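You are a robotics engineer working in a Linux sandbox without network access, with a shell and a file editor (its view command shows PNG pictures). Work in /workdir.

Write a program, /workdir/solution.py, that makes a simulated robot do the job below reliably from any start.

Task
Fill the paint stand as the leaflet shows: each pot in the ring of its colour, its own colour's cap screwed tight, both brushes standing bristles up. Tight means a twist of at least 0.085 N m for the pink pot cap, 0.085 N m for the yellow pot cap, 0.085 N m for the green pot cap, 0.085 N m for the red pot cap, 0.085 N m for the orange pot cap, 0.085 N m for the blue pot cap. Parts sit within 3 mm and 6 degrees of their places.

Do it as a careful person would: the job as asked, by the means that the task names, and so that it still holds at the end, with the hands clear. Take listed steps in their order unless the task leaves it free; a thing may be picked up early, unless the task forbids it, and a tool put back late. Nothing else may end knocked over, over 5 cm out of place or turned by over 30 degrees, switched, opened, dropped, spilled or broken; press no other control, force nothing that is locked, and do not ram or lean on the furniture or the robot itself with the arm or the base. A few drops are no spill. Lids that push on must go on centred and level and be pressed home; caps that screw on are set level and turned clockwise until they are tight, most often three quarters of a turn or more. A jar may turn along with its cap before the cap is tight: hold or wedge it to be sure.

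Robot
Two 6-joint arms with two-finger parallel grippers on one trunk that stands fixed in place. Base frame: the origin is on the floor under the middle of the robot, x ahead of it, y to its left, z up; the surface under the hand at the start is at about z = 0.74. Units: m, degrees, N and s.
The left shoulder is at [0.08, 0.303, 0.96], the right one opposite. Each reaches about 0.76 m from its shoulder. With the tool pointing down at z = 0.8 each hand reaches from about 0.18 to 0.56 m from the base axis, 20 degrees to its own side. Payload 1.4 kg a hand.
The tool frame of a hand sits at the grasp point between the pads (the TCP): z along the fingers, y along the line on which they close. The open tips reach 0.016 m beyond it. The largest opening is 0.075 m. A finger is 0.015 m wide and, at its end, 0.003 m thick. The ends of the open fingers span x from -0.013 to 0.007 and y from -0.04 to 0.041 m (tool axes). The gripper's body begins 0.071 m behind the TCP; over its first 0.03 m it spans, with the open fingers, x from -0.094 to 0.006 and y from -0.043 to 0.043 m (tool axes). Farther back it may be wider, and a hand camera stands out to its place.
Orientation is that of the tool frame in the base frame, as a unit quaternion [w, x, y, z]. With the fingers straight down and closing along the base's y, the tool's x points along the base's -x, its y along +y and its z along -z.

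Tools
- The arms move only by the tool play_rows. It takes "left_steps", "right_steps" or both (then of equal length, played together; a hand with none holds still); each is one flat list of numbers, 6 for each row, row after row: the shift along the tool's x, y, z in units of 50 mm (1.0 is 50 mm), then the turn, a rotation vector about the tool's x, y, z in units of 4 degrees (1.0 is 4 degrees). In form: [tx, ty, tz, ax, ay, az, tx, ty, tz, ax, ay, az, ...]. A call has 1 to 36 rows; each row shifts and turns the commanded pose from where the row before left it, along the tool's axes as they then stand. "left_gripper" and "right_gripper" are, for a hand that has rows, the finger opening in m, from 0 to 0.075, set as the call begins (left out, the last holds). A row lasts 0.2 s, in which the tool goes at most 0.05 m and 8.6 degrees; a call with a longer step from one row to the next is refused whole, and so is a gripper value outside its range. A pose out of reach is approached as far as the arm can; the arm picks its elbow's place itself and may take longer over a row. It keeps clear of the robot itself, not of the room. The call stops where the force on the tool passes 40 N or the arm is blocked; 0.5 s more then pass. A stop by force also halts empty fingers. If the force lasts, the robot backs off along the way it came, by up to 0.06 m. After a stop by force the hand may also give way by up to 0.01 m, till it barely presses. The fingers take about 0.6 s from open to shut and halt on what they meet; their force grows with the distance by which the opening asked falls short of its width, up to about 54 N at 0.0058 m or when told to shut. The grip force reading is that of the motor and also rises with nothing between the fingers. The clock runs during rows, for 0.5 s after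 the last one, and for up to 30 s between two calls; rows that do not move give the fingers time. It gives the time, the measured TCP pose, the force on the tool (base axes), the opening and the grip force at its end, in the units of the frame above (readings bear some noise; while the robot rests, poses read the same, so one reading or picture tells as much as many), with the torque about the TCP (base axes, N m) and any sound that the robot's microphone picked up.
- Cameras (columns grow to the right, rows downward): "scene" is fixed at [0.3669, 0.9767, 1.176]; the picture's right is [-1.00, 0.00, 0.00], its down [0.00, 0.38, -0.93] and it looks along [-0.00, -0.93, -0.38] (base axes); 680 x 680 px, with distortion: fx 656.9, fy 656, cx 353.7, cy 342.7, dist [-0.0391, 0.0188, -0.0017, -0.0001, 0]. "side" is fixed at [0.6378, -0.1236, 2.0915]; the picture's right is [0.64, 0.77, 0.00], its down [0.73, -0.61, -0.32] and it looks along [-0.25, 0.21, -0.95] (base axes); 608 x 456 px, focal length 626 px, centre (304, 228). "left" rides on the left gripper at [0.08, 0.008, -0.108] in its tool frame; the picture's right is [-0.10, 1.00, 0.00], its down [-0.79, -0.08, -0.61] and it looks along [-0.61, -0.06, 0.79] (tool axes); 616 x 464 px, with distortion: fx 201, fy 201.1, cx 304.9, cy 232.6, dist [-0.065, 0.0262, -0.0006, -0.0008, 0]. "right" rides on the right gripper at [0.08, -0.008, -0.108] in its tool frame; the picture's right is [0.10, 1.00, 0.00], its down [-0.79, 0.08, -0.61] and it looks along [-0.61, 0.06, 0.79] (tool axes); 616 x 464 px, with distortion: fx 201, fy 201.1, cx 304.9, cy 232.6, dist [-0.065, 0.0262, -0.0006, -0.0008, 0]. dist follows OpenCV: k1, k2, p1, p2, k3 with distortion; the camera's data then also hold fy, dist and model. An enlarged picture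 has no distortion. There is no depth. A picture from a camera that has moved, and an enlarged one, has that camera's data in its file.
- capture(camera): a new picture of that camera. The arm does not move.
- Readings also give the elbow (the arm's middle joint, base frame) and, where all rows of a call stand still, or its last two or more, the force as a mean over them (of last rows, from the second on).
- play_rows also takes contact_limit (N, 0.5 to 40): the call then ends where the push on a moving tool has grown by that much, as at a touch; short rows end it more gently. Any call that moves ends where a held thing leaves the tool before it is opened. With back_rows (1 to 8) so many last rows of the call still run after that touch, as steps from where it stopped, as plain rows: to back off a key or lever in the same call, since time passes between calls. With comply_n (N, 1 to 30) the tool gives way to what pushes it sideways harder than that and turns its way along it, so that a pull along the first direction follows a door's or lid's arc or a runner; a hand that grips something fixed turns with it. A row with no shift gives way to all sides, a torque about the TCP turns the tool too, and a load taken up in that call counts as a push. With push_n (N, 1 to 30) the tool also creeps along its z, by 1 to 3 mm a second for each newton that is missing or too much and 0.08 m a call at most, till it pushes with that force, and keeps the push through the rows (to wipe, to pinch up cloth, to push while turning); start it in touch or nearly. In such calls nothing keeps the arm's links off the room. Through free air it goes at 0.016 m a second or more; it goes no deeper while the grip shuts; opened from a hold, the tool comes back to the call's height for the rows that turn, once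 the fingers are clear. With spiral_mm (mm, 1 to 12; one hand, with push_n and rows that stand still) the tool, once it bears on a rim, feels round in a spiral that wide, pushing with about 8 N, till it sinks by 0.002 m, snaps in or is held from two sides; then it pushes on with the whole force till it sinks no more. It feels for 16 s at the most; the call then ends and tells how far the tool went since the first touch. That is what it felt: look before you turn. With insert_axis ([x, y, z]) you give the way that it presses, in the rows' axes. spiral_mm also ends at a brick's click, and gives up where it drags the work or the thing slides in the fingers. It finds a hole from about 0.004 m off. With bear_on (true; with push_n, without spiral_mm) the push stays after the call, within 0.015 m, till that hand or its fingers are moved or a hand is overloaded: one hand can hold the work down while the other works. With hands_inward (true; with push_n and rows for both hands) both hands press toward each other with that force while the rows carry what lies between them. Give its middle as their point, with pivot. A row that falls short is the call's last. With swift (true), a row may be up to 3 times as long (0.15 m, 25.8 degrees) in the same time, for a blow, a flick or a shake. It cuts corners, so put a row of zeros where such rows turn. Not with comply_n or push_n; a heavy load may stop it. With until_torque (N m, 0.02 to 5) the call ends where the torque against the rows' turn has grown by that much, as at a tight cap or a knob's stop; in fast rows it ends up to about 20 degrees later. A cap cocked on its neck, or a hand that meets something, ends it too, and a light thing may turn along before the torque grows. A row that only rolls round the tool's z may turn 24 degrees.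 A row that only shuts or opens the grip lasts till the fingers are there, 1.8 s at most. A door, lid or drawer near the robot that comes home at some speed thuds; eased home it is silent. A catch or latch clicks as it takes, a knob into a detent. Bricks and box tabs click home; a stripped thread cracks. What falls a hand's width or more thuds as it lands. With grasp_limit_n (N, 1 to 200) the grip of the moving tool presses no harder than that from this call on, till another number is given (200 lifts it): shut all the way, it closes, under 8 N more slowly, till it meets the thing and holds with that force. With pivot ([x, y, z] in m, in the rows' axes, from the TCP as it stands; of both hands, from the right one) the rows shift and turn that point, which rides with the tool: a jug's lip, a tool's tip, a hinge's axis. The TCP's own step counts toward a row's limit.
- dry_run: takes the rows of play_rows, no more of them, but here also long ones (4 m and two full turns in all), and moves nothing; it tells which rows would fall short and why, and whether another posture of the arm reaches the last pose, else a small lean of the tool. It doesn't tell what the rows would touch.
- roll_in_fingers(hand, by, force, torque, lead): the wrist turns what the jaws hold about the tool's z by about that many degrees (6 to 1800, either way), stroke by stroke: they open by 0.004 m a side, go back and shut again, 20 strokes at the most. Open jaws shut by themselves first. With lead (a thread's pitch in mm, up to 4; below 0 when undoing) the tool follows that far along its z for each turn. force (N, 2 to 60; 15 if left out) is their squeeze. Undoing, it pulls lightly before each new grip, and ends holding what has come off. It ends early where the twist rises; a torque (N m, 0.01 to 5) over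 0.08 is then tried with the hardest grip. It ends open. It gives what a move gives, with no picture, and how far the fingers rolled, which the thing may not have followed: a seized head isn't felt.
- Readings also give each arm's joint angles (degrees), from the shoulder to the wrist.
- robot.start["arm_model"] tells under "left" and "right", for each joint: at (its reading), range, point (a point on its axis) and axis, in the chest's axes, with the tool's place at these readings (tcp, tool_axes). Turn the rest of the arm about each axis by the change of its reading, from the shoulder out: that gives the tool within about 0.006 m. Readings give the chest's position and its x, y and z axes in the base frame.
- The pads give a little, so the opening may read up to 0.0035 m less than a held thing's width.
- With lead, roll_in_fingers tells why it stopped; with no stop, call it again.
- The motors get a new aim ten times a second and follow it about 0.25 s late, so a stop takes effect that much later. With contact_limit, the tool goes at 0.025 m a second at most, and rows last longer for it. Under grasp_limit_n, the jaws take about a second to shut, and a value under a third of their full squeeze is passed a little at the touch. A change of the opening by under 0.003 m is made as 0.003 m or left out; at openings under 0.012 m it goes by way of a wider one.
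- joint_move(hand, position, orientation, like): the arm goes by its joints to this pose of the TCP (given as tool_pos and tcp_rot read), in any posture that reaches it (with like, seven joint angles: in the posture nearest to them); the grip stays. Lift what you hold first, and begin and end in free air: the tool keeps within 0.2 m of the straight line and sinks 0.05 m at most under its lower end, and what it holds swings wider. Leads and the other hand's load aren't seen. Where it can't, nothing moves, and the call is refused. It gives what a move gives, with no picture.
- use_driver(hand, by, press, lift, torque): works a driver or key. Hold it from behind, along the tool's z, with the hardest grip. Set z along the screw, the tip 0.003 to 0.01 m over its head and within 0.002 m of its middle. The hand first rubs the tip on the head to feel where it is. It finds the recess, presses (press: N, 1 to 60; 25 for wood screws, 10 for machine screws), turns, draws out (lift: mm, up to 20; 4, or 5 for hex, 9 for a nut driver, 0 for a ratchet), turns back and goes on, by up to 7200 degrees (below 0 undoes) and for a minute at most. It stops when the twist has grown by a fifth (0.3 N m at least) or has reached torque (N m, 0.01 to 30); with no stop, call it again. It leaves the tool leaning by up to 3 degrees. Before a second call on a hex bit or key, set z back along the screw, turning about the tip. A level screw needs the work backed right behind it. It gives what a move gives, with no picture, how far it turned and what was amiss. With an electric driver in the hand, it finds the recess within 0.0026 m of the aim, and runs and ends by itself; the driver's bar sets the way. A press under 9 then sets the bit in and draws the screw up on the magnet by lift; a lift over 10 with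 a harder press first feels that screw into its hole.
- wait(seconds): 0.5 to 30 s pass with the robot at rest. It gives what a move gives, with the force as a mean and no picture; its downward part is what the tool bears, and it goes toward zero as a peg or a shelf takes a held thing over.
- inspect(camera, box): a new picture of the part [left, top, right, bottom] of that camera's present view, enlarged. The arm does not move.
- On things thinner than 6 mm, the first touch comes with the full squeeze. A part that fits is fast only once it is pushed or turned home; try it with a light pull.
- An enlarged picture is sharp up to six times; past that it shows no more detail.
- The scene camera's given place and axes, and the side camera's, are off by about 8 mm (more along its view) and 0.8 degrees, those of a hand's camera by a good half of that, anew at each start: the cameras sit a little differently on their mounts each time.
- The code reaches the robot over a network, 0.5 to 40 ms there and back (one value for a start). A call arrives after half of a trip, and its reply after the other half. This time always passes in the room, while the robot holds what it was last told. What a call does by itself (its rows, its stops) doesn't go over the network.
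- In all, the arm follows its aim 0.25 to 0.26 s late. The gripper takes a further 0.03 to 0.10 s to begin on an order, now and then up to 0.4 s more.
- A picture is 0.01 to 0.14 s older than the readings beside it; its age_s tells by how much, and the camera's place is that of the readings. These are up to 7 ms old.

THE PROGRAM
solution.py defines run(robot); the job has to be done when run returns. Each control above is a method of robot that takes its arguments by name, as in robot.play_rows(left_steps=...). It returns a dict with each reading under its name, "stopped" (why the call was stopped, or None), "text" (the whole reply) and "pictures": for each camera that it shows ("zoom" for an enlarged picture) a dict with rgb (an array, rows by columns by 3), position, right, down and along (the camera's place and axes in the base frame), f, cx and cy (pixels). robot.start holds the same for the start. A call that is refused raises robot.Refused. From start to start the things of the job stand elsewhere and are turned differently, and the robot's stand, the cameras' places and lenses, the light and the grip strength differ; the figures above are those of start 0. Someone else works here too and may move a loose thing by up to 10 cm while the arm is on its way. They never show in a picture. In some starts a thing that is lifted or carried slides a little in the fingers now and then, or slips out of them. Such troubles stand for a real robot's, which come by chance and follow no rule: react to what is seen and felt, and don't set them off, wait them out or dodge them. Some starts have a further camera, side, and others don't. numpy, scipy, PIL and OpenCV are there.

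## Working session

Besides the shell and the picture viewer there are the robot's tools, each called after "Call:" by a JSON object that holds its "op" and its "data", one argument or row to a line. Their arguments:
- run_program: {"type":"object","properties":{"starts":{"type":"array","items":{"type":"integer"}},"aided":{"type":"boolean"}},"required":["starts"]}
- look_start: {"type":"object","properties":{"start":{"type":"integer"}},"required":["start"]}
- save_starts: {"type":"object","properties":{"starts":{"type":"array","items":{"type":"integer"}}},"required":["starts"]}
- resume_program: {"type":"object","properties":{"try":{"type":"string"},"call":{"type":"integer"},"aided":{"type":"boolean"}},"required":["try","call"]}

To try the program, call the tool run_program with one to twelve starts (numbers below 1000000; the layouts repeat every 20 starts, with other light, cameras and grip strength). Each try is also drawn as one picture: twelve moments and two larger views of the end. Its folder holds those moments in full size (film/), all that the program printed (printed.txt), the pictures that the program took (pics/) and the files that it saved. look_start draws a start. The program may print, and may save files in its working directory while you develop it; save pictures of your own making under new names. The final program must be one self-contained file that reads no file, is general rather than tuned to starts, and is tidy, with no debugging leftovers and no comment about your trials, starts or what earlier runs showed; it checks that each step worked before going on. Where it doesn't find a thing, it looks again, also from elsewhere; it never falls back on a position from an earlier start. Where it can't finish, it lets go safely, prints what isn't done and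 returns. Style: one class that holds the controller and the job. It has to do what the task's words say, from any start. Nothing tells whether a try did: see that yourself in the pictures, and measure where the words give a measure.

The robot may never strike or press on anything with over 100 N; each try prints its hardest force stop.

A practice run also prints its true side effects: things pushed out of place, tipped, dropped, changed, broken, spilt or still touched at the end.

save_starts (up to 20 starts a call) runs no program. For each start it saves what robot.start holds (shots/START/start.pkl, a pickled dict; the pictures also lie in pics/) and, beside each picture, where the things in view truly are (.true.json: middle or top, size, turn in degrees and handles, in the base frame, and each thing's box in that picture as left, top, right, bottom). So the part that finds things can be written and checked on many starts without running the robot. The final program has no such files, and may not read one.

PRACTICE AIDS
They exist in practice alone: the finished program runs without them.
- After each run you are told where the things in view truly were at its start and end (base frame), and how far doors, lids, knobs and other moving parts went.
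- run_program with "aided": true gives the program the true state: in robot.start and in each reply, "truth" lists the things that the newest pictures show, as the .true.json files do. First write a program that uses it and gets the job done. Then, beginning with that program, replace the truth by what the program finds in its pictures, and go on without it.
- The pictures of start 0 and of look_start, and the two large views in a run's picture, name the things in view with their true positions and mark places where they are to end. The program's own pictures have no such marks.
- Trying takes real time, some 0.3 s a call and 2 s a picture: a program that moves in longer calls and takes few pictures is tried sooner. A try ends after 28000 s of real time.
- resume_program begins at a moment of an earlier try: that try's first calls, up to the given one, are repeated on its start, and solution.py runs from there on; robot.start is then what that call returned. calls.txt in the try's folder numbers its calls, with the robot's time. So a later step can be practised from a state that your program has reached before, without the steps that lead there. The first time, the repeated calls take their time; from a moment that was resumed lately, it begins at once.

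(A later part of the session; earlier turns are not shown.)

```bash
cd /workdir && cat src/40_control.py
```

```text
class PaintStandJob:
    """The controller of both arms and the job that it does."""

    def __init__(self, robot):
        self.robot = robot
        self.now = robot.start
        self.aim, self.mount, self.lens = {}, {}, {}
        for hand in HANDS:
            p, R = self.aim[hand] = read_pose(robot.start, hand)
            picture = robot.start["pictures"][hand]
            axes = Rotation.from_matrix(np.c_[picture["right"], picture["down"], picture["along"]]).as_matrix()
            self.mount[hand] = (R.T @ (picture["position"] - p), R.T @ axes)
            self.lens[hand] = make_view(picture, None, None, None)
        self.parts = [make_part(kind, colour, well) for kind in ("pot", "cap") for colour, well in WELLS.items()]
        self.parts += [make_part("brush", "purple", hole) for hole in BRUSH_HOLES]
        self.stand_found = False
        self.setbacks = 0
        self.emptied = []
        self.cast = dict.fromkeys(HANDS, np.zeros(2))
        self.parked = dict.fromkeys(HANDS, False)
        self.pressing = dict.fromkeys(HANDS, NO_FORCE)
        # What is learnt from the rings: 18 errors of each arm, then the stand's x, y and turn.
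        self.state = np.zeros(39)
        self.doubt = np.diag(np.r_[ARM_DOUBT, ARM_DOUBT, STAND_DOUBT] ** 2)
        self.backlash = dict.fromkeys(HANDS, np.zeros(18))

    # ------------------------------------------------------------ where things are

    @property
    def approach(self):
        return APPROACHES[self.setbacks % len(APPROACHES)]

    def errors(self, hand, state=None):
        first = 18 * HANDS.index(hand)
        return self.state[first:first + 18] + self.backlash[hand] if state is None else state[first:first + 18]

    def joints(self, hand):
        return read_joints(self.now, hand)

    def pose(self, hand):
        """The true place and axes of the fingers."""
        return bent_pose(hand, self.joints(hand), self.errors(hand))

    def joints_for(self, hand, p, R, margin=1.5 * DEG):
        """The joint readings at which the fingers truly take this pose, or None."""
        read_p, read_R = p, R
        for _ in range(4):
            q = inverse(hand, read_p, read_R, -10 * DEG)
            if q is None:
                read_p = read_p + 0.01 * unit(BASE[hand] - read_p)
                continue
            true_p, true_R = bent_pose(hand, q, self.errors(hand))
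            read_p, read_R = read_p + p - true_p, R @ true_R.T @ read_R
        return None if q is None else inverse(hand, read_p, read_R, margin)

    def stand(self, state=None):
        x, y, turn = (self.state if state is None else state)[36:]
        return np.array([x, y, STAND_Z]), rot_z(turn)

    def over_stand(self, point, margin=0.0):
        return (np.abs(self.in_stand_frame(point)[:2]) < STAND_HALF + margin).all()

    def on_stand(self, spot, height=None):
        place, axes = self.stand()
        return place + axes @ (spot if height is None else np.r_[spot[:2], height])

    def in_stand_frame(self, point):
        place, axes = self.stand()
        return (point - place) @ axes

    def load(self, hand):
        return next((part for part in self.parts if part.hand == hand), None)

    def pot_of(self, cap):
        return next(part for part in self.parts if part.colour == cap.colour)

    def held_pose(self, hand):
        """The true foot and axis of what a hand holds."""
        (p, R), part = self.pose(hand), self.load(hand)
        return p + R @ part.held_foot, R @ part.held_axis

    def held_grasp(self, part):
        return (PAD - part.held_foot) @ part.held_axis, np.arctan2(-part.held_axis[0], -part.held_axis[2])

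    def carry_pose(self, part, foot, axis, heading):
        """The pose of the hand that brings the part in it to this foot and axis."""
        R = grasp_pose(foot, axis, *self.held_grasp(part), heading)[1]
        R = align(R @ part.held_axis, axis) @ R
        return foot - R @ part.held_foot, R

    def clearance(self, hand, p, R, opening, target=None):
        """How far the hand stays from all but its target; with no target, its load counts too."""
        balls, load = hand_balls(p, R, opening), self.load(hand)
        if load and not target:
            line = load.held_foot + np.outer(np.linspace(0.3 * RADIUS[load.kind], LENGTH[load.kind], 9), load.held_axis)
            balls = np.vstack([balls, np.c_[p + line @ R.T, np.full(9, RADIUS[load.kind])]])
        centres, radii = balls[:, :3], balls[:, 3]
        tips = ((centres - p) @ R[:, 2] > -0.035) & (target is not None)
        gaps = [(centres[:, 2] - TRAY_RIM_Z - radii)[~tips]]
        gaps.append(norm(np.maximum(centres[:, ::2] - [BEAM_X, BEAM_Z], 0)) - radii)
        if self.stand_found:
            local = self.in_stand_frame(centres)
            gap = norm(np.maximum(np.c_[np.abs(local[:, :2]) - STAND_HALF, local[:, 2]], 0)) - radii
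            gaps.append(gap[~tips | (local[:, 2] < 0)])
        for part in self.parts:
            if part.foot is not None and not part.hand and part is not target:
                if not (target and target.kind == "cap" and norm((p + R @ PAD - part.foot)[:2]) < 0.012):
                    gaps.append(distance_to_part(centres, part.kind, part.foot, part.axis) - radii)
        return np.concatenate(gaps).min()

    # ------------------------------------------------------------ moving

    def note(self, reply):
        """Takes in a reply's readings and checks that each hand still has its load."""
        self.now = reply
        for part in self.parts:
            if part.hand and reply[part.hand + "_width"] < RADIUS[part.kind]:
                part.hand = part.foot = None
                raise Setback(f"the {part.name} slipped out of the fingers")

    def play(self, hand, path):
        """Plays joint positions, one a row, and keeps track of the commanded pose."""
        (p, R), rows, aims = self.aim[hand], [], []
        for q in path:
            next_p, next_R = forward(hand, q)[:2]
            parts = int(max(norm(next_p - p) / 0.045, norm(rotvec(R.T @ next_R)) / (8 * DEG))) + 1
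            for left in range(parts, 0, -1):
                shift = np.round(R.T @ (next_p - p) / left, 4)
                turn = np.round(rotvec(R.T @ next_R) / DEG / left, 2)
                p, R = p + R @ shift, R @ rot(turn * DEG)
                rows.append(np.r_[shift / 0.05, turn / 4])
                aims.append((p, R))
        for first in range(0, len(rows), 36):
            reply = self.robot.play_rows(**{hand + "_steps": np.ravel(rows[first:first + 36]).tolist()})
            self.aim[hand] = read_pose(reply, hand) if reply["stopped"] else aims[:first + 36][-1]
            self.note(reply)
            if reply["stopped"]:
                self.note(self.robot.wait(seconds=1.5))
                return False
        return True

    def confirm_aim(self, hand):
        """Sets the commanded pose outright, since a row that falls short moves it without a word."""
        x, y, z, w = Rotation.from_matrix(self.aim[hand][1]).as_quat()
        before = read_pose(self.now, hand)  #DBG
        reply = self.robot.joint_move(hand=hand, position=self.aim[hand][0].tolist(), orientation=[w, x, y, z],
                                      like=self.now[hand + "_joint angles"])
        print("COURSE", self.robot.n, np.round(norm(read_pose(reply, hand)[0] - before[0]) / MM, 1), np.round(norm(rotvec(read_pose(reply, hand)[1] @ before[1].T)) / DEG, 1))  #DBG
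        self.note(reply)

    def follow(self, hand, path, forces=None):
        """Follows joint positions. Each moving joint is led by what friction holds it back,
        and by what its spring needs to press with the given force."""
        here, led = self.joints(hand), []
        aimed = inverse(hand, *self.aim[hand], -10 * DEG)
        lead = np.clip(0 if aimed is None else aimed - here, -JOINT_LAG, JOINT_LAG)
        for q, force in zip(path, forces or [NO_FORCE] * len(path)):
            moving = np.abs(q - here) > 0.08 * DEG
            lead = np.where(moving, np.sign(q - here) * JOINT_LAG, lead * 0.5)
            here = np.where(moving, q, here)
            led.append(q + lead + jacobian(hand, q, PAD)[:3].T @ force / STIFFNESS)
        self.pressing[hand] = NO_FORCE
        arrived = self.play(hand, led + led[-1:] * 2)
        self.pressing[hand] = force * arrived
        return arrived

    def move(self, hand, stops, speed=0.05):
        """Goes straight from stop to stop. A stop is a true pose and the force to press with there."""
        (p, R), force, path, forces = self.pose(hand), self.pressing[hand], [self.joints(hand)], []
        for next_p, next_R, next_force in stops:
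            turn = rotvec(next_R @ R.T)
            count = max(norm(next_p - p) / (0.2 * speed), norm(turn) / (6 * DEG), norm(next_force - force) / 4, 1)
            for share in np.linspace(0, 1, int(np.ceil(count)) + 1)[1:]:
                q = self.joints_for(hand, p + (next_p - p) * share, rot(turn * share) @ R)
                if q is None:
                    raise Setback(f"the {hand} hand cannot reach {np.round(next_p, 3)}")
                rows = int(np.abs(q - path[-1])[:3].max() / (4 * DEG)) + 1
                path += list(np.linspace(path[-1], q, rows + 1)[1:])
                forces += [force + (next_force - force) * share] * rows
            p, R, force = next_p, next_R, next_force
        return self.follow(hand, path[1:], forces)

    def shift(self, hand, way, speed=0.05):
        p, R = self.pose(hand)
        self.move(hand, [(p + way, R, NO_FORCE)], speed)

    def carry(self, part, feet, heading, axis=UP, speed=0.05):
        self.move(part.hand, [(*self.carry_pose(part, foot, axis, heading), NO_FORCE) for foot in feet], speed)

    def above(self, hand, p, R, height):
        """The joints for a pose raised to this height, and drawn toward an easy one if it must be."""
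        toward = bearing(hand, p)
        easy, turn = BASE[hand] + 0.35 * facing(toward), rotvec(tool(toward, 30 * DEG) @ R.T)
        for share in np.arange(0, 1, 0.05):
            q = self.joints_for(hand, np.r_[(p + share * (easy - p))[:2], max(p[2], height)], rot(share * turn) @ R)
            if q is not None and (q[2] > LEAST_ELBOW or p[2] >= height):
                return q
        return None

    def travel(self, hand, p, R):
        """Goes to a true pose over everything on the table, no higher than is needed."""
        if not self.parked[other(hand)] and not self.load(other(hand)):
            self.park(other(hand))
        self.cross(hand, p, R)

    def cross(self, hand, p, R):
        self.backlash[hand] = np.zeros(18)
        here, goal, best = self.joints(hand), self.joints_for(hand, p, R), (-0.008, None)

        def gap(path):
            return min([self.clearance(hand, *bent_pose(hand, q, self.errors(hand)), self.now[hand + "_width"])
                        for q in path] + [0.018])

        for height in np.arange(0.83, 1.1, 0.025):
            up, over = self.above(hand, *self.pose(hand), height), self.above(hand, p, R, height)
            if goal is None or up is None or over is None or best[0] > -MM:
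                break
            legs = [joint_steps(hand, *ends) for ends in ((here, up), (up, over), (over, goal))]
            margin = min(gap(legs[0]) - gap([here]), gap([up] + legs[1]) - 0.018, gap(legs[2]) - gap([goal]))
            best = max(best, (margin, sum(legs, []) or [goal]), key=lambda way: way[0])
        if best[1] is None:
            raise Setback(f"the {hand} hand has no free way to {np.round(p, 3)}")
        self.parked[hand] = False
        if not self.follow(hand, best[1]):
            raise Setback(f"the {hand} hand met something on its way")
        self.confirm_aim(hand)

    def park(self, hand):
        """Takes a hand out to its own side, with its load upright."""
        outward, load = np.sign(BASE[hand][1]) * 45 * DEG, self.load(hand)
        tilt = np.clip(self.held_grasp(load)[1] if load else 15 * DEG, 0, 60 * DEG)
        self.cross(hand, BASE[hand] + (0.27 + 0.2 * np.sin(tilt)) * facing(outward), tool(outward, tilt))
        self.parked[hand] = True

    def grip(self, hand, opening, force=200):
        rows = 3 if opening else 6
        self.note(self.robot.play_rows(**{hand + "_steps": [0.0] * 6 * rows, hand + "_gripper": opening},
                                       grasp_limit_n=force))
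        return self.now[hand + "_width"]

    # ------------------------------------------------------------ looking

    def camera(self, hand):
        (p, R), (offset, axes) = self.pose(hand), self.mount[hand]
        return p + R @ offset, R @ axes

    def look(self, hand, points=None, margin=12):
        """A picture from a hand's camera, enlarged round these points if some are given."""
        p, R = self.camera(hand)
        if points is None:
            return make_view(self.robot.capture(camera=hand)["pictures"][hand], p, R, self.cast[hand])
        size = np.array(self.lens[hand].rgb.shape[1::-1])
        uv = np.clip(pixels(self.lens[hand], (np.array(points) - p) @ R), 0, size)
        share = np.clip(((np.ptp(uv, axis=0) + 2 * margin) / size).max(), 1 / 5.5, 0.7)
        corner = np.clip((uv.min(0) + uv.max(0) - share * size) / 2, 0, size * (1 - share))
        box = [int(v) for v in np.r_[corner, corner + share * size]]
        return make_view(self.robot.inspect(camera=hand, box=box)["pictures"]["zoom"], p, R, self.cast[hand])

    def find_fingertips(self, hand):
        """Finds where the camera truly sits, from the fingertips at several openings."""
        tips = []
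        for opening in (0.075, 0.055, 0.035, 0.02):
            width = self.grip(hand, opening)
            p, R = self.pose(hand)
            corners = [TIP_CORNER * [1, side, 1] + [0, side * width / 2, 0] for side in (-1, 1)]
            view = self.look(hand, [p + R @ corner for corner in corners], 22)
            for corner in corners:
                guess, behind = project(view, p + np.array([corner, corner - [0, 0, 0.01]]) @ R.T)
                found = find_tip(view, guess, unit(guess - behind))
                if found is not None:
                    tips.append((view, corner, found))
        offset, axes = self.mount[hand]

        def misses(d):
            return np.ravel([(pixels(view, (corner - offset - d[:3]) @ axes @ rot_z(d[3])) - found) * 145 / view.f[0]
                             for view, corner, found in tips])

        if len(tips) < 6:
            return False
        fit = least_squares(misses, np.zeros(4), loss="soft_l1", f_scale=0.1, x_scale=[MM, MM, MM, DEG])
        fit = least_squares(misses, fit.x, loss="cauchy", f_scale=0.2, x_scale=[MM, MM, MM, DEG])
        print("TIPS", hand, fit.x / [MM, MM, MM, DEG], np.round(fit.fun, 2))  #DBG
        if np.sum(norm(fit.fun.reshape(-1, 2)) < 0.4) < 6 or norm(fit.x[:3]) > 0.03:
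            return False
        self.mount[hand] = (offset + fit.x[:3], axes @ rot_z(fit.x[3]))
        return True

    def learn(self, hand, view, rough):
        """Fits the rings in a view and refines the arm's errors and the stand's place."""
        fit = fit_stand(view, *self.stand(), rough)
        if fit is None:
            print("unseen", end="\n" if rough else " ")  #DBG
            return False
        seen_R, seen_t, information = fit
        q, (offset, axes), first = self.joints(hand), self.mount[hand], 18 * HANDS.index(hand)

        def misses(state):
            (p, R), (place, turn) = bent_pose(hand, q, self.errors(hand, state)), self.stand(state)
            return np.r_[rotvec((R @ axes).T @ turn @ seen_R.T), (R @ axes).T @ (place - p - R @ offset) - seen_t]

        state = self.state
        for _ in range(3):
            miss = misses(state)
            slopes = np.array([(misses(state + 1e-6 * e) - miss) / 1e-6 for e in np.eye(39)]).T
            slack = slopes[:, first:first + 18] * BACKLASH
            spread = slopes @ self.doubt @ slopes.T + slack @ slack.T + 4 * np.linalg.inv(information)
            surprise = miss + slopes @ (self.state - state)
            weighted = np.linalg.solve(spread, surprise)
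            state = self.state - self.doubt @ slopes.T @ weighted
        print("LEARN", hand, int(rough), np.round(surprise[:3] / DEG, 2), np.round(surprise[3:] / MM, 1), round(surprise @ weighted, 1), np.round(state[36:] * [1, 1, 1 / DEG], 4))  #DBG
        if surprise @ weighted > 150:
            return False
        self.state, self.backlash[hand] = state, -BACKLASH * (slack.T @ weighted)
        self.doubt = self.doubt - self.doubt @ slopes.T @ np.linalg.solve(spread, slopes @ self.doubt)
        self.doubt[36:, 36:] += np.diag(STAND_CREEP ** 2)
        self.cast[hand] = 0.7 * view.cast + 0.3 * (wood_chroma(view.rgb[view.rgb.max(-1) < 245], view.cast) - WOOD)
        for part in self.parts:
            if part.spot is not None:
                part.foot = self.on_stand(part.spot)
        return True

    def sight(self, hand, spot=(0, 0), rough=False):
        """Looks at the rings and holes round a spot, to know just where this hand is over the stand."""
        corners = [self.on_stand((0.6 * spot[0] + x, y), 0) for x in (-0.09, 0.09) for y in (-0.06, 0.06)]
        view = self.look(hand, corners)
        print("SIGHT", self.robot.n, end=" ")  #DBG
        return self.learn(hand, view, rough) or self.learn(hand, view, not rough)

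    def check_stand(self, hand, spot=(0, 0)):
        """Sights the stand. If that fails, its place is given up, and the arm's errors are in doubt again."""
        if not self.sight(hand, spot):
            self.stand_found = False
            arm = slice(18 * HANDS.index(hand), 18 * HANDS.index(hand) + 18)
            self.doubt[arm, arm] += np.diag((ARM_DOUBT / 3) ** 2)
            raise Setback("the stand is not seen where it was")

    def measure(self, hand, part, foot, axis, slack, lean=2 * DEG):
        """The foot and axis of a part that is expected here, from an enlarged picture, or None."""
        view = self.look(hand, [foot, foot + axis * LENGTH[part.kind]], 70 if slack == WIDELY else 36)
        hidden = 0.02 * (part.kind == "pot" and part.hand == other(hand))
        if part.spot is not None or part.kind == "brush" and axis[2] > LEVEL:
            hidden = max(STAND_Z - foot[2], 0)
        found = fit_part(view, part.kind, part.colour, foot, axis, np.array(slack) * MM, lean, hidden)
        print("MEASURE", self.robot.n, part.name, slack, None if found is None else (np.round((found[0] - foot) / MM, 1), round(np.arccos(min(1, found[1] @ axis)) / DEG, 1)), view.counts if part.kind == "brush" else "")  #DBG
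        return found

    def measure_held(self, part, resting_z=None):
        """Sees how a part sits in the fingers, unless it is a pot or cap that is not held from its top.
        Where it rests on something, its height is known."""
        foot, axis = self.held_pose(part.hand)
        if part.kind != "brush" and abs(self.held_grasp(part)[1] - 25 * DEG) > 45 * DEG:
            return True
        if resting_z is None:
            found = self.measure(part.hand, part, foot, axis, (5, 5, 5), part.lean)
        else:
            found = self.measure(part.hand, part, np.r_[foot[:2], resting_z], axis, (3, 3, 0.05))
        if found is not None:
            self.set_held(part, *found)
        return found is not None

    def set_held(self, part, foot, axis):
        p, R = self.pose(part.hand)
        part.held_foot, part.held_axis = (foot - p) @ R, axis @ R

    def watch(self, brush):
        """Takes the free hand to where it sees a held brush from the side; tells whether it sees the stand there."""
        hand, foot = other(brush.hand), self.on_stand(brush.home, 0)
        line = unit((foot - self.camera(brush.hand)[0]) * [1, 1, 0])
        busy, places = arm_balls(brush.hand, self.joints(brush.hand)), []
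        for turn, distance in product(np.arange(-80, 81, 10) * DEG, (0.22, 0.28, 0.34, 0.4)):
            heading = bearing(hand, foot) + turn
            R, eye = tool(heading, np.arctan2(distance, 0.2) - 16 * DEG), foot - distance * facing(heading) + 0.2 * UP
            p = eye - R @ self.mount[hand][0]
            q, across = self.joints_for(hand, p, R, 12 * DEG), norm(np.cross(line, facing(heading)))
            if q is not None and q[2] > LEAST_ELBOW and across > 0.5 and eye[0] > BEAM_X:
                if gap_between(busy, arm_balls(hand, q)) > 0.045:
                    places.append((across - distance - 0.15 * abs(turn), p, R))
        print("WATCH", len(places), max(places, key=lambda place: place[0])[:2] if places else None)  #DBG
        if places:
            self.travel(hand, *max(places, key=lambda place: place[0])[1:])
        return bool(places) and self.sight(hand, brush.home, rough=True) and self.sight(hand, brush.home)

    def measure_across(self, brush, watched):
        """Sees how a brush over its hole sits in the fingers. Its own hand's camera tells little of its distance,
        so its line of sight is crossed with that of the watching hand."""
        self.sight(brush.hand, brush.home)
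        if not self.measure_held(brush):
            raise Setback(f"the {brush.name} is not seen well in the fingers")
        (foot, axis), watcher = self.held_pose(brush.hand), other(brush.hand)
        found = self.measure(watcher, brush, foot, axis, (5, 5, 5), 5 * DEG) if watched else None
        if found is not None:
            eye, plane = self.camera(brush.hand)[0], np.cross(found[0] - self.camera(watcher)[0], found[1])
            height = HANDLE_END * (foot[2] < STAND_Z)
            ray = foot + height * axis - eye
            crossed = unit(np.cross(plane, np.cross(ray, axis)))
            crossed, share = crossed * np.sign(crossed @ axis), ((found[0] - eye) @ plane) / (ray @ plane)
            print("ACROSS", self.robot.n, round((share - 1) * norm(ray) / MM, 1), round(np.arccos(min(1, abs(crossed @ axis))) / DEG, 1), end=" ")  #DBG
            if abs(share - 1) < 0.1 and crossed @ axis > LEVEL:
                self.set_held(brush, eye + share * ray - height * crossed, crossed)
        self.held_dbg(brush)  #DBG
```

Call:
{"op": "run_program", "data": {
  "starts": [500,503,506,507,509,512,514,515,516,517,518,519]
}}

```text
start 500: the program ran to its end; ended at 1216 s after 758 calls; force stops 0; side effects: none; picture: runs/058_start500/film.png
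truly, at the start (base frame, m): paint stand middle [0.387, 0.135, 0.757], turned 96.0 degrees; pink paint pot middle [0.472, 0.471, 0.763], turned -38.0 degrees; yellow paint pot middle [0.313, 0.464, 0.763], turned -138.0 degrees; green paint pot middle [0.373, 0.372, 0.763], turned 10.0 degrees; red paint pot middle [0.476, 0.381, 0.763], turned -13.0 degrees; orange paint pot middle [0.316, 0.374, 0.763], turned -113.0 degrees; blue paint pot middle [0.413, 0.476, 0.763], turned -74.0 degrees; chubby brush middle [0.356, -0.199, 0.762], turned -92.0 degrees; chubby brush middle [0.355, -0.245, 0.762], turned -92.0 degrees; pink pot cap middle [0.294, -0.148, 0.751], turned -132.0 degrees; yellow pot cap middle [0.446, -0.153, 0.751], turned -52.0 degrees; green pot cap middle [0.356, -0.096, 0.751], turned -112.0 degrees; red pot cap middle [0.28, -0.094, 0.751], turned -152.0 degrees; orange pot cap middle [0.37, -0.151, 0.751], turned -92.0 degrees; blue pot cap middle [0.431, -0.099, 0.751], turned -72.0 degrees; cap tray middle [0.361, -0.164, 0.75], turned -92.0 degrees
truly, at the end (base frame, m): paint stand middle [0.388, 0.135, 0.757], turned 96.0 degrees; pink paint pot middle [0.362, 0.067, 0.779], turned 73.0 degrees; yellow paint pot middle [0.354, 0.132, 0.779], turned -42.0 degrees; green paint pot middle [0.346, 0.195, 0.779], turned 158.0 degrees; red paint pot middle [0.43, 0.075, 0.779], turned 117.0 degrees; orange paint pot middle [0.422, 0.139, 0.779], turned 7.0 degrees; blue paint pot middle [0.415, 0.203, 0.779], turned 56.0 degrees; chubby brush middle [0.368, 0.009, 0.815], turned -54.0 degrees; chubby brush middle [0.34, 0.253, 0.815], turned -34.0 degrees; pink pot cap middle [0.362, 0.067, 0.794], turned 96.0 degrees; yellow pot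 cap middle [0.354, 0.132, 0.794], turned 158.0 degrees; green pot cap middle [0.346, 0.195, 0.794], turned 131.0 degrees; red pot cap middle [0.43, 0.075, 0.794], turned 85.0 degrees; orange pot cap middle [0.422, 0.139, 0.794], turned 145.0 degrees; blue pot cap middle [0.415, 0.203, 0.794], turned 168.0 degrees; pot tray middle [0.394, 0.423, 0.747], turned -88.0 degrees
Setback: the green pot is not seen well
The paint stand is filled.

start 503: the program ran to its end; ended at 1276 s after 771 calls; force stops 0; side effects: none; picture: runs/058_start503/film.png
truly, at the start (base frame, m): paint stand middle [0.381, 0.044, 0.757], turned 27.0 degrees; pink paint pot middle [0.471, 0.377, 0.763], turned -34.0 degrees; yellow paint pot middle [0.312, 0.359, 0.763], turned -134.0 degrees; green paint pot middle [0.402, 0.279, 0.763], turned -59.0 degrees; red paint pot middle [0.481, 0.288, 0.763], turned -9.0 degrees; orange paint pot middle [0.322, 0.27, 0.763], turned -109.0 degrees; blue paint pot middle [0.394, 0.343, 0.763], turned 39.0 degrees; chubby brush middle [0.371, -0.305, 0.762], turned -101.0 degrees; chubby brush middle [0.362, -0.35, 0.762], turned -101.0 degrees; pink pot cap middle [0.318, -0.245, 0.751], turned -141.0 degrees; yellow pot cap middle [0.467, -0.273, 0.751], turned -61.0 degrees; green pot cap middle [0.387, -0.203, 0.751], turned -121.0 degrees; red pot cap middle [0.312, -0.188, 0.751], turned -161.0 degrees; orange pot cap middle [0.392, -0.259, 0.751], turned -101.0 degrees; blue pot cap middle [0.461, -0.217, 0.751], turned -81.0 degrees; pot tray middle [0.397, 0.323, 0.747], turned -84.0 degrees
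truly, at the end (base frame, m): paint stand middle [0.382, 0.043, 0.757], turned 27.0 degrees; pink paint pot middle [0.31, 0.045, 0.779], turned 100.0 degrees; yellow paint pot middle [0.367, 0.073, 0.779], turned -8.0 degrees; green paint pot middle [0.423, 0.103, 0.779], turned 75.0 degrees; red paint pot middle [0.341, -0.016, 0.779], turned 16.0 degrees; orange paint pot middle [0.398, 0.012, 0.779], turned 31.0 degrees; blue paint pot middle [0.454, 0.043, 0.779], turned 166.0 degrees; chubby brush middle [0.258, 0.018, 0.815], turned -20.0 degrees; chubby brush middle [0.475, 0.129, 0.815], turned -19.0 degrees; pink pot cap middle [0.31, 0.045, 0.794], turned 84.0 degrees; yellow pot cap middle [0.367, 0.073, 0.794], turned -134.0 degrees; green pot cap middle [0.423, 0.103, 0.794], turned 86.0 degrees; red pot cap middle [0.341, -0.016, 0.794], turned -38.0 degrees; orange pot cap middle [0.398, 0.012, 0.794], turned 100.0 degrees; blue pot cap middle [0.454, 0.043, 0.794], turned 152.0 degrees; blue plug middle [0.477, -0.537, 0.746], turned -90.0 degrees
The paint stand is filled.

start 506: the program ran to its end; ended at 1282 s after 786 calls; force stops 0; side effects: none; picture: runs/058_start506/film.png
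truly, at the start (base frame, m): paint stand middle [0.47, 0.099, 0.757], turned 12.0 degrees; pink paint pot middle [0.486, 0.436, 0.763], turned -33.0 degrees; yellow paint pot middle [0.327, 0.417, 0.763], turned -133.0 degrees; green paint pot middle [0.417, 0.337, 0.763], turned -58.0 degrees; red paint pot middle [0.496, 0.347, 0.763], turned -8.0 degrees; orange paint pot middle [0.337, 0.328, 0.763], turned -108.0 degrees; blue paint pot middle [0.406, 0.427, 0.763], turned -83.0 degrees; chubby brush middle [0.413, -0.25, 0.762], turned -92.0 degrees; chubby brush middle [0.411, -0.296, 0.762], turned -92.0 degrees; pink pot cap middle [0.35, -0.199, 0.751], turned -132.0 degrees; yellow pot cap middle [0.502, -0.204, 0.751], turned -52.0 degrees; green pot cap middle [0.412, -0.147, 0.751], turned -112.0 degrees; red pot cap middle [0.336, -0.145, 0.751], turned -152.0 degrees; orange pot cap middle [0.426, -0.202, 0.751], turned -92.0 degrees; blue pot cap middle [0.488, -0.15, 0.751], turned -72.0 degrees; pot tray middle [0.411, 0.382, 0.747], turned -83.0 degrees
truly, at the end (base frame, m): paint stand middle [0.471, 0.098, 0.757], turned 12.0 degrees; pink paint pot middle [0.402, 0.119, 0.779], turned 98.0 degrees; yellow paint pot middle [0.464, 0.132, 0.779], turned -111.0 degrees; green paint pot middle [0.526, 0.145, 0.779], turned 100.0 degrees; red paint pot middle [0.416, 0.052, 0.779], turned 113.0 degrees; orange paint pot middle [0.478, 0.066, 0.779], turned 23.0 degrees; blue paint pot middle [0.541, 0.078, 0.779], turned 45.0 degrees; chubby brush middle [0.344, 0.107, 0.815], turned -32.0 degrees; chubby brush middle [0.583, 0.157, 0.815], turned -10.0 degrees; pink pot cap middle [0.402, 0.119, 0.794], turned 108.0 degrees; yellow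 pot cap middle [0.464, 0.132, 0.794], turned 18.0 degrees; green pot cap middle [0.526, 0.145, 0.794], turned 136.0 degrees; red pot cap middle [0.416, 0.052, 0.794], turned 72.0 degrees; orange pot cap middle [0.478, 0.066, 0.794], turned 82.0 degrees; blue pot cap middle [0.541, 0.078, 0.794], turned 159.0 degrees; pot tray middle [0.411, 0.382, 0.747], turned -83.0 degrees
The paint stand is filled.

start 507: the program ran to its end; ended at 1282 s after 821 calls; force stops 0; side effects: none; picture: runs/058_start507/film.png
truly, at the start (base frame, m): paint stand middle [0.451, -0.024, 0.757], turned -21.0 degrees; pink paint pot middle [0.512, 0.344, 0.763], turned -36.0 degrees; yellow paint pot middle [0.352, 0.331, 0.763], turned -136.0 degrees; green paint pot middle [0.454, 0.236, 0.763], turned -65.0 degrees; red paint pot middle [0.519, 0.254, 0.763], turned -11.0 degrees; orange paint pot middle [0.359, 0.242, 0.763], turned -111.0 degrees; blue paint pot middle [0.45, 0.323, 0.763], turned 121.0 degrees; chubby brush middle [0.438, -0.353, 0.762], turned -88.0 degrees; chubby brush middle [0.44, -0.399, 0.762], turned -88.0 degrees; pink pot cap middle [0.373, -0.306, 0.751], turned -128.0 degrees; yellow pot cap middle [0.525, -0.301, 0.751], turned -48.0 degrees; green pot cap middle [0.431, -0.25, 0.751], turned -108.0 degrees; red pot cap middle [0.355, -0.253, 0.751], turned -148.0 degrees; orange pot cap middle [0.449, -0.304, 0.751], turned -88.0 degrees; blue pot cap middle [0.507, -0.248, 0.751], turned -68.0 degrees; pot tray middle [0.436, 0.293, 0.747], turned -86.0 degrees
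truly, at the end (base frame, m): paint stand middle [0.452, -0.024, 0.757], turned -21.0 degrees; pink paint pot middle [0.404, 0.031, 0.779], turned 86.0 degrees; yellow paint pot middle [0.465, 0.009, 0.779], turned -5.0 degrees; green paint pot middle [0.524, -0.014, 0.779], turned 77.0 degrees; red paint pot middle [0.381, -0.032, 0.779], turned 108.0 degrees; orange paint pot middle [0.441, -0.055, 0.779], turned 32.0 degrees; blue paint pot middle [0.5, -0.078, 0.779], turned -110.0 degrees; chubby brush middle [0.35, 0.051, 0.815], turned -33.0 degrees; chubby brush middle [0.578, -0.035, 0.815], turned -38.0 degrees; pink pot cap middle [0.404, 0.031, 0.794], turned 146.0 degrees; yellow pot cap middle [0.465, 0.009, 0.794], turned -140.0 degrees; green pot cap middle [0.524, -0.014, 0.794], turned 142.0 degrees; red pot cap middle [0.381, -0.032, 0.794], turned 90.0 degrees; orange pot cap middle [0.441, -0.055, 0.794], turned 151.0 degrees; blue pot cap middle [0.5, -0.078, 0.794], turned 157.0 degrees; green plug middle [0.527, -0.527, 0.746], turned -90.0 degrees
The paint stand is filled.

start 509: the program ran to its end; ended at 1516 s after 922 calls; force stops 0; side effects: none; picture: runs/058_start509/film.png
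truly, at the start (base frame, m): paint stand middle [0.575, 0.038, 0.757], turned -24.0 degrees; pink paint pot middle [0.606, 0.385, 0.763], turned -32.0 degrees; yellow paint pot middle [0.447, 0.362, 0.763], turned -132.0 degrees; green paint pot middle [0.533, 0.274, 0.763], turned -15.0 degrees; red paint pot middle [0.618, 0.296, 0.763], turned -7.0 degrees; orange paint pot middle [0.46, 0.273, 0.763], turned -107.0 degrees; blue paint pot middle [0.526, 0.338, 0.763], turned 112.0 degrees; chubby brush middle [0.53, -0.295, 0.762], turned -87.0 degrees; chubby brush middle [0.532, -0.341, 0.762], turned -87.0 degrees; pink pot cap middle [0.464, -0.249, 0.751], turned -127.0 degrees; yellow pot cap middle [0.616, -0.242, 0.751], turned -47.0 degrees; green pot cap middle [0.521, -0.192, 0.751], turned -107.0 degrees; red pot cap middle [0.445, -0.195, 0.751], turned -147.0 degrees; orange pot cap middle [0.54, -0.245, 0.751], turned -87.0 degrees; blue pot cap middle [0.597, -0.189, 0.751], turned -67.0 degrees; pot tray middle [0.533, 0.329, 0.747], turned -82.0 degrees
truly, at the end (base frame, m): paint stand middle [0.576, 0.037, 0.757], turned -24.0 degrees; pink paint pot middle [0.531, 0.095, 0.779], turned 103.0 degrees; yellow paint pot middle [0.591, 0.069, 0.779], turned 11.0 degrees; green paint pot middle [0.648, 0.042, 0.779], turned 128.0 degrees; red paint pot middle [0.504, 0.033, 0.779], turned 130.0 degrees; orange paint pot middle [0.562, 0.007, 0.779], turned 30.0 degrees; blue paint pot middle [0.62, -0.02, 0.779], turned -92.0 degrees; chubby brush middle [0.478, 0.118, 0.815], turned -20.0 degrees; chubby brush middle [0.701, 0.018, 0.815], turned -52.0 degrees; pink pot cap middle [0.531, 0.095, 0.794], turned 143.0 degrees; yellow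 pot cap middle [0.591, 0.069, 0.794], turned -157.0 degrees; green pot cap middle [0.648, 0.042, 0.794], turned 159.0 degrees; red pot cap middle [0.504, 0.033, 0.794], turned 81.0 degrees; orange pot cap middle [0.562, 0.007, 0.794], turned 95.0 degrees; blue pot cap middle [0.62, -0.02, 0.794], turned 176.0 degrees; blue plug middle [0.627, -0.537, 0.746], turned -90.0 degrees
The paint stand is filled.

start 512: the program ran to its end; ended at 1333 s after 806 calls; force stops 0; side effects: none; picture: runs/058_start512/film.png
truly, at the start (base frame, m): paint stand middle [0.388, 0.067, 0.757], turned 17.0 degrees; pink paint pot middle [0.452, 0.407, 0.763], turned -36.0 degrees; yellow paint pot middle [0.292, 0.395, 0.763], turned -136.0 degrees; green paint pot middle [0.392, 0.307, 0.763], turned -25.0 degrees; red paint pot middle [0.459, 0.317, 0.763], turned -11.0 degrees; orange paint pot middle [0.299, 0.305, 0.763], turned -111.0 degrees; blue paint pot middle [0.358, 0.374, 0.763], turned -100.0 degrees; chubby brush middle [0.373, -0.294, 0.762], turned -97.0 degrees; chubby brush middle [0.367, -0.34, 0.762], turned -97.0 degrees; pink pot cap middle [0.315, -0.237, 0.751], turned -137.0 degrees; yellow pot cap middle [0.466, -0.256, 0.751], turned -57.0 degrees; green pot cap middle [0.382, -0.191, 0.751], turned -117.0 degrees; red pot cap middle [0.306, -0.182, 0.751], turned -157.0 degrees; orange pot cap middle [0.391, -0.247, 0.751], turned -97.0 degrees; blue pot cap middle [0.457, -0.201, 0.751], turned -77.0 degrees; pot tray middle [0.376, 0.356, 0.747], turned -86.0 degrees
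truly, at the end (base frame, m): paint stand middle [0.389, 0.067, 0.757], turned 17.0 degrees; pink paint pot middle [0.319, 0.081, 0.779], turned 83.0 degrees; yellow paint pot middle [0.38, 0.099, 0.779], turned -57.0 degrees; green paint pot middle [0.44, 0.118, 0.779], turned 125.0 degrees; red paint pot middle [0.339, 0.016, 0.779], turned 96.0 degrees; orange paint pot middle [0.4, 0.034, 0.779], turned -38.0 degrees; blue paint pot middle [0.461, 0.053, 0.779], turned 14.0 degrees; chubby brush middle [0.262, 0.064, 0.815], turned -17.0 degrees; chubby brush middle [0.496, 0.135, 0.815], turned -26.0 degrees; pink pot cap middle [0.319, 0.081, 0.794], turned 88.0 degrees; yellow pot cap middle [0.38, 0.099, 0.794], turned -128.0 degrees; green pot cap middle [0.44, 0.118, 0.794], turned 127.0 degrees; red pot cap middle [0.339, 0.016, 0.794], turned 57.0 degrees; orange pot cap middle [0.4, 0.034, 0.794], turned 100.0 degrees; blue pot cap middle [0.461, 0.053, 0.794], turned 135.0 degrees; yellow plug middle [0.477, 0.537, 0.746], turned -90.0 degrees
Setback: the green pot is not where it was
Setback: the red pot is not where it was
Setback: the blue cap is not seen well
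The paint stand is filled.

start 514: the program ran to its end; ended at 1416 s after 879 calls; force stops 0; side effects: none; picture: runs/058_start514/film.png
truly, at the start (base frame, m): paint stand middle [0.482, -0.02, 0.757], turned 97.0 degrees; pink paint pot middle [0.437, 0.357, 0.763], turned -25.0 degrees; yellow paint pot middle [0.282, 0.314, 0.763], turned -125.0 degrees; green paint pot middle [0.383, 0.249, 0.763], turned -50.0 degrees; red paint pot middle [0.46, 0.27, 0.763], turned 0.0 degrees; orange paint pot middle [0.306, 0.228, 0.763], turned -100.0 degrees; blue paint pot middle [0.386, 0.308, 0.763], turned 88.0 degrees; chubby brush middle [0.362, -0.356, 0.762], turned -86.0 degrees; chubby brush middle [0.365, -0.402, 0.762], turned -86.0 degrees; pink pot cap middle [0.294, -0.312, 0.751], turned -126.0 degrees; yellow pot cap middle [0.446, -0.301, 0.751], turned -46.0 degrees; green pot cap middle [0.35, -0.254, 0.751], turned -106.0 degrees; red pot cap middle [0.275, -0.259, 0.751], turned -146.0 degrees; orange pot cap middle [0.37, -0.307, 0.751], turned -86.0 degrees; blue pot cap middle [0.426, -0.249, 0.751], turned -66.0 degrees; cap tray middle [0.363, -0.321, 0.75], turned -86.0 degrees
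truly, at the end (base frame, m): paint stand middle [0.483, -0.02, 0.757], turned 97.0 degrees; pink paint pot middle [0.458, -0.087, 0.779], turned 97.0 degrees; yellow paint pot middle [0.45, -0.023, 0.779], turned -51.0 degrees; green paint pot middle [0.442, 0.04, 0.779], turned 132.0 degrees; red paint pot middle [0.525, -0.079, 0.779], turned -77.0 degrees; orange paint pot middle [0.517, -0.015, 0.779], turned 83.0 degrees; blue paint pot middle [0.508, 0.048, 0.779], turned -148.0 degrees; chubby brush middle [0.464, -0.145, 0.815], turned -66.0 degrees; chubby brush middle [0.434, 0.097, 0.815], turned 26.0 degrees; pink pot cap middle [0.458, -0.087, 0.794], turned 140.0 degrees; yellow pot cap middle [0.45, -0.023, 0.794], turned -142.0 degrees; green pot cap middle [0.442, 0.04, 0.794], turned 148.0 degrees; red pot cap middle [0.525, -0.079, 0.794], turned -172.0 degrees; orange pot cap middle [0.517, -0.015, 0.794], turned -171.0 degrees; blue pot cap middle [0.508, 0.048, 0.794], turned 167.0 degrees; yellow plug middle [0.477, 0.513, 0.746], turned -90.0 degrees
Setback: the purple brush slipped out of the fingers
Setback: the fingers did not shut on the purple brush
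Setback: the fingers did not shut on the purple brush
The paint stand is filled.

start 515: the program ran to its end; ended at 1271 s after 773 calls; force stops 0; side effects: none; picture: runs/058_start515/film.png
truly, at the start (base frame, m): paint stand middle [0.486, 0.084, 0.757], turned -78.0 degrees; pink paint pot middle [0.515, 0.42, 0.763], turned -40.0 degrees; yellow paint pot middle [0.355, 0.42, 0.763], turned -140.0 degrees; green paint pot middle [0.427, 0.364, 0.763], turned -29.0 degrees; red paint pot middle [0.515, 0.33, 0.763], turned -15.0 degrees; orange paint pot middle [0.355, 0.33, 0.763], turned -115.0 degrees; blue paint pot middle [0.435, 0.42, 0.763], turned -90.0 degrees; chubby brush middle [0.425, -0.255, 0.762], turned -92.0 degrees; chubby brush middle [0.424, -0.301, 0.762], turned -92.0 degrees; pink pot cap middle [0.363, -0.203, 0.751], turned -132.0 degrees; yellow pot cap middle [0.515, -0.208, 0.751], turned -52.0 degrees; green pot cap middle [0.425, -0.151, 0.751], turned -112.0 degrees; red pot cap middle [0.349, -0.149, 0.751], turned -152.0 degrees; orange pot cap middle [0.439, -0.206, 0.751], turned -92.0 degrees; blue pot cap middle [0.501, -0.154, 0.751], turned -72.0 degrees; pot tray middle [0.435, 0.375, 0.747], turned -90.0 degrees
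truly, at the end (base frame, m): paint stand middle [0.487, 0.083, 0.757], turned -78.0 degrees; pink paint pot middle [0.508, 0.153, 0.779], turned 98.0 degrees; yellow paint pot middle [0.521, 0.09, 0.779], turned -19.0 degrees; green paint pot middle [0.533, 0.028, 0.779], turned 84.0 degrees; red paint pot middle [0.441, 0.14, 0.779], turned 120.0 degrees; orange paint pot middle [0.454, 0.076, 0.779], turned -79.0 degrees; blue paint pot middle [0.466, 0.014, 0.779], turned 19.0 degrees; chubby brush middle [0.495, 0.21, 0.815], turned -9.0 degrees; chubby brush middle [0.544, -0.03, 0.815], turned -71.0 degrees; pink pot cap middle [0.508, 0.153, 0.794], turned 110.0 degrees; yellow pot cap middle [0.521, 0.09, 0.794], turned 151.0 degrees; green pot cap middle [0.533, 0.028, 0.794], turned 115.0 degrees; red pot cap middle [0.441, 0.14, 0.794], turned 84.0 degrees; orange pot cap middle [0.454, 0.076, 0.794], turned -12.0 degrees; blue pot cap middle [0.466, 0.014, 0.794], turned 149.0 degrees; blue plug middle [0.527, -0.513, 0.746], turned -90.0 degrees
The paint stand is filled.

start 516: the program ran to its end; ended at 1380 s after 811 calls; force stops 1, the hardest at 40 N; side effects: none; picture: runs/058_start516/film.png
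truly, at the start (base frame, m): paint stand middle [0.328, -0.01, 0.757], turned -149.0 degrees; pink paint pot middle [0.415, 0.306, 0.763], turned -47.0 degrees; yellow paint pot middle [0.256, 0.325, 0.763], turned -147.0 degrees; green paint pot middle [0.344, 0.256, 0.763], turned -55.0 degrees; red paint pot middle [0.405, 0.217, 0.763], turned -22.0 degrees; orange paint pot middle [0.246, 0.236, 0.763], turned -122.0 degrees; blue paint pot middle [0.336, 0.316, 0.763], turned -97.0 degrees; chubby brush middle [0.327, -0.351, 0.762], turned -86.0 degrees; chubby brush middle [0.331, -0.396, 0.762], turned -86.0 degrees; pink pot cap middle [0.26, -0.306, 0.751], turned -126.0 degrees; yellow pot cap middle [0.411, -0.295, 0.751], turned -46.0 degrees; green pot cap middle [0.316, -0.248, 0.751], turned -106.0 degrees; red pot cap middle [0.24, -0.254, 0.751], turned -146.0 degrees; orange pot cap middle [0.336, -0.301, 0.751], turned -86.0 degrees; blue pot cap middle [0.391, -0.242, 0.751], turned -66.0 degrees; pot tray middle [0.33, 0.271, 0.747], turned -97.0 degrees
truly, at the end (base frame, m): paint stand middle [0.328, -0.009, 0.757], turned -149.0 degrees; pink paint pot middle [0.4, -0.005, 0.779], turned 78.0 degrees; yellow paint pot middle [0.345, -0.039, 0.779], turned -109.0 degrees; green paint pot middle [0.29, -0.07, 0.779], turned 175.0 degrees; red paint pot middle [0.366, 0.053, 0.779], turned 131.0 degrees; orange paint pot middle [0.311, 0.02, 0.779], turned 88.0 degrees; blue paint pot middle [0.255, -0.012, 0.779], turned -21.0 degrees; chubby brush middle [0.45, 0.023, 0.815], turned -8.0 degrees; chubby brush middle [0.24, -0.101, 0.815], turned -9.0 degrees; pink pot cap middle [0.4, -0.005, 0.794], turned -164.0 degrees; yellow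 pot cap middle [0.345, -0.039, 0.794], turned -176.0 degrees; green pot cap middle [0.29, -0.07, 0.794], turned -89.0 degrees; red pot cap middle [0.366, 0.053, 0.794], turned 29.0 degrees; orange pot cap middle [0.311, 0.02, 0.794], turned 174.0 degrees; blue pot cap middle [0.255, -0.012, 0.794], turned 175.0 degrees; green plug middle [0.427, -0.527, 0.746], turned -90.0 degrees
Setback: the pink pot is not seen well
Setback: the green cap is not screwed down
The paint stand is filled.

start 517: the program ran to its end; ended at 1356 s after 825 calls; force stops 0; side effects: none; picture: runs/058_start517/film.png
truly, at the start (base frame, m): paint stand middle [0.532, 0.113, 0.757], turned -92.0 degrees; pink paint pot middle [0.576, 0.479, 0.763], turned -31.0 degrees; yellow paint pot middle [0.418, 0.453, 0.763], turned -131.0 degrees; green paint pot middle [0.508, 0.413, 0.763], turned 130.0 degrees; red paint pot middle [0.591, 0.39, 0.763], turned -6.0 degrees; orange paint pot middle [0.433, 0.364, 0.763], turned -106.0 degrees; blue paint pot middle [0.497, 0.466, 0.763], turned -81.0 degrees; chubby brush middle [0.485, -0.202, 0.762], turned -93.0 degrees; chubby brush middle [0.483, -0.248, 0.762], turned -93.0 degrees; pink pot cap middle [0.423, -0.15, 0.751], turned -133.0 degrees; yellow pot cap middle [0.575, -0.157, 0.751], turned -53.0 degrees; green pot cap middle [0.486, -0.099, 0.751], turned -113.0 degrees; red pot cap middle [0.41, -0.096, 0.751], turned -153.0 degrees; orange pot cap middle [0.499, -0.154, 0.751], turned -93.0 degrees; blue pot cap middle [0.561, -0.102, 0.751], turned -73.0 degrees; pot tray middle [0.504, 0.422, 0.747], turned -81.0 degrees
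truly, at the end (base frame, m): paint stand middle [0.533, 0.112, 0.757], turned -92.0 degrees; pink paint pot middle [0.57, 0.176, 0.779], turned 104.0 degrees; yellow paint pot middle [0.567, 0.112, 0.779], turned -5.0 degrees; green paint pot middle [0.565, 0.048, 0.779], turned -146.0 degrees; red paint pot middle [0.502, 0.178, 0.779], turned 142.0 degrees; orange paint pot middle [0.5, 0.113, 0.779], turned 26.0 degrees; blue paint pot middle [0.498, 0.049, 0.779], turned 45.0 degrees; chubby brush middle [0.57, 0.234, 0.815], turned -4.0 degrees; chubby brush middle [0.563, -0.01, 0.815], turned -11.0 degrees; pink pot cap middle [0.57, 0.176, 0.794], turned 117.0 degrees; yellow pot cap middle [0.567, 0.112, 0.794], turned -120.0 degrees; green pot cap middle [0.565, 0.048, 0.794], turned 111.0 degrees; red pot cap middle [0.502, 0.178, 0.794], turned 91.0 degrees; orange pot cap middle [0.5, 0.113, 0.794], turned 165.0 degrees; blue pot cap middle [0.498, 0.049, 0.794], turned 154.0 degrees; pot tray middle [0.504, 0.422, 0.747], turned -81.0 degrees
The paint stand is filled.

start 518: the program ran to its end; ended at 1306 s after 802 calls; force stops 0; side effects: none; picture: runs/058_start518/film.png
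truly, at the start (base frame, m): paint stand middle [0.509, -0.078, 0.757], turned -99.0 degrees; pink paint pot middle [0.561, 0.293, 0.763], turned -27.0 degrees; yellow paint pot middle [0.405, 0.258, 0.763], turned -127.0 degrees; green paint pot middle [0.514, 0.205, 0.763], turned 110.0 degrees; red paint pot middle [0.581, 0.205, 0.763], turned -2.0 degrees; orange paint pot middle [0.425, 0.17, 0.763], turned -102.0 degrees; blue paint pot middle [0.472, 0.278, 0.763], turned -6.0 degrees; chubby brush middle [0.472, -0.404, 0.762], turned -91.0 degrees; chubby brush middle [0.472, -0.45, 0.762], turned -91.0 degrees; pink pot cap middle [0.409, -0.354, 0.751], turned -131.0 degrees; yellow pot cap middle [0.561, -0.356, 0.751], turned -51.0 degrees; green pot cap middle [0.47, -0.301, 0.751], turned -111.0 degrees; red pot cap middle [0.394, -0.3, 0.751], turned -151.0 degrees; orange pot cap middle [0.485, -0.355, 0.751], turned -91.0 degrees; blue pot cap middle [0.546, -0.302, 0.751], turned -71.0 degrees; pot tray middle [0.493, 0.232, 0.747], turned -77.0 degrees
truly, at the end (base frame, m): paint stand middle [0.51, -0.077, 0.757], turned -99.0 degrees; pink paint pot middle [0.554, -0.018, 0.779], turned 105.0 degrees; yellow paint pot middle [0.544, -0.081, 0.779], turned 9.0 degrees; green paint pot middle [0.534, -0.145, 0.779], turned -119.0 degrees; red paint pot middle [0.486, -0.008, 0.779], turned 150.0 degrees; orange paint pot middle [0.477, -0.071, 0.779], turned 42.0 degrees; blue paint pot middle [0.466, -0.135, 0.779], turned 119.0 degrees; chubby brush middle [0.562, 0.039, 0.815], turned -25.0 degrees; chubby brush middle [0.524, -0.203, 0.815], turned -102.0 degrees; pink pot cap middle [0.554, -0.018, 0.794], turned 137.0 degrees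; yellow pot cap middle [0.544, -0.081, 0.794], turned -151.0 degrees; green pot cap middle [0.534, -0.145, 0.794], turned 149.0 degrees; red pot cap middle [0.486, -0.008, 0.794], turned 92.0 degrees; orange pot cap middle [0.477, -0.071, 0.794], turned 153.0 degrees; blue pot cap middle [0.466, -0.135, 0.794], turned 159.0 degrees; cap tray middle [0.477, -0.368, 0.75], turned -91.0 degrees
The paint stand is filled.

start 519: the program ran to its end; ended at 1229 s after 759 calls; force stops 0; side effects: none; picture: runs/058_start519/film.png
truly, at the start (base frame, m): paint stand middle [0.432, 0.183, 0.757], turned -16.0 degrees; pink paint pot middle [0.515, 0.47, 0.763], turned -40.0 degrees; yellow paint pot middle [0.355, 0.47, 0.763], turned -140.0 degrees; green paint pot middle [0.419, 0.485, 0.763], turned -55.0 degrees; red paint pot middle [0.515, 0.38, 0.763], turned -15.0 degrees; orange paint pot middle [0.355, 0.38, 0.763], turned -115.0 degrees; blue paint pot middle [0.453, 0.431, 0.763], turned -88.0 degrees; chubby brush middle [0.433, -0.197, 0.762], turned -92.0 degrees; chubby brush middle [0.432, -0.243, 0.762], turned -92.0 degrees; pink pot cap middle [0.37, -0.147, 0.751], turned -132.0 degrees; yellow pot cap middle [0.522, -0.151, 0.751], turned -52.0 degrees; green pot cap middle [0.432, -0.094, 0.751], turned -112.0 degrees; red pot cap middle [0.356, -0.092, 0.751], turned -152.0 degrees; orange pot cap middle [0.446, -0.149, 0.751], turned -92.0 degrees; blue pot cap middle [0.508, -0.096, 0.751], turned -72.0 degrees; green plug middle [0.527, -0.377, 0.746], turned -90.0 degrees
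truly, at the end (base frame, m): paint stand middle [0.433, 0.183, 0.757], turned -16.0 degrees; pink paint pot middle [0.381, 0.233, 0.779], turned 105.0 degrees; yellow paint pot middle [0.442, 0.216, 0.779], turned -14.0 degrees; green paint pot middle [0.505, 0.198, 0.779], turned 76.0 degrees; red paint pot middle [0.362, 0.168, 0.779], turned 119.0 degrees; orange paint pot middle [0.425, 0.15, 0.779], turned 7.0 degrees; blue paint pot middle [0.486, 0.133, 0.779], turned 43.0 degrees; chubby brush middle [0.559, 0.182, 0.815], turned -48.0 degrees; chubby brush middle [0.325, 0.249, 0.815], turned -48.0 degrees; pink pot cap middle [0.381, 0.233, 0.794], turned 119.0 degrees; yellow pot cap middle [0.442, 0.216, 0.794], turned -168.0 degrees; green pot cap middle [0.505, 0.198, 0.794], turned 129.0 degrees; red pot cap middle [0.362, 0.168, 0.794], turned 85.0 degrees; orange pot cap middle [0.425, 0.15, 0.794], turned 140.0 degrees; blue pot cap middle [0.486, 0.133, 0.794], turned 161.0 degrees; pot tray middle [0.435, 0.425, 0.747], turned -90.0 degrees
Setback: the yellow pot is not seen well
The paint stand is filled.
```

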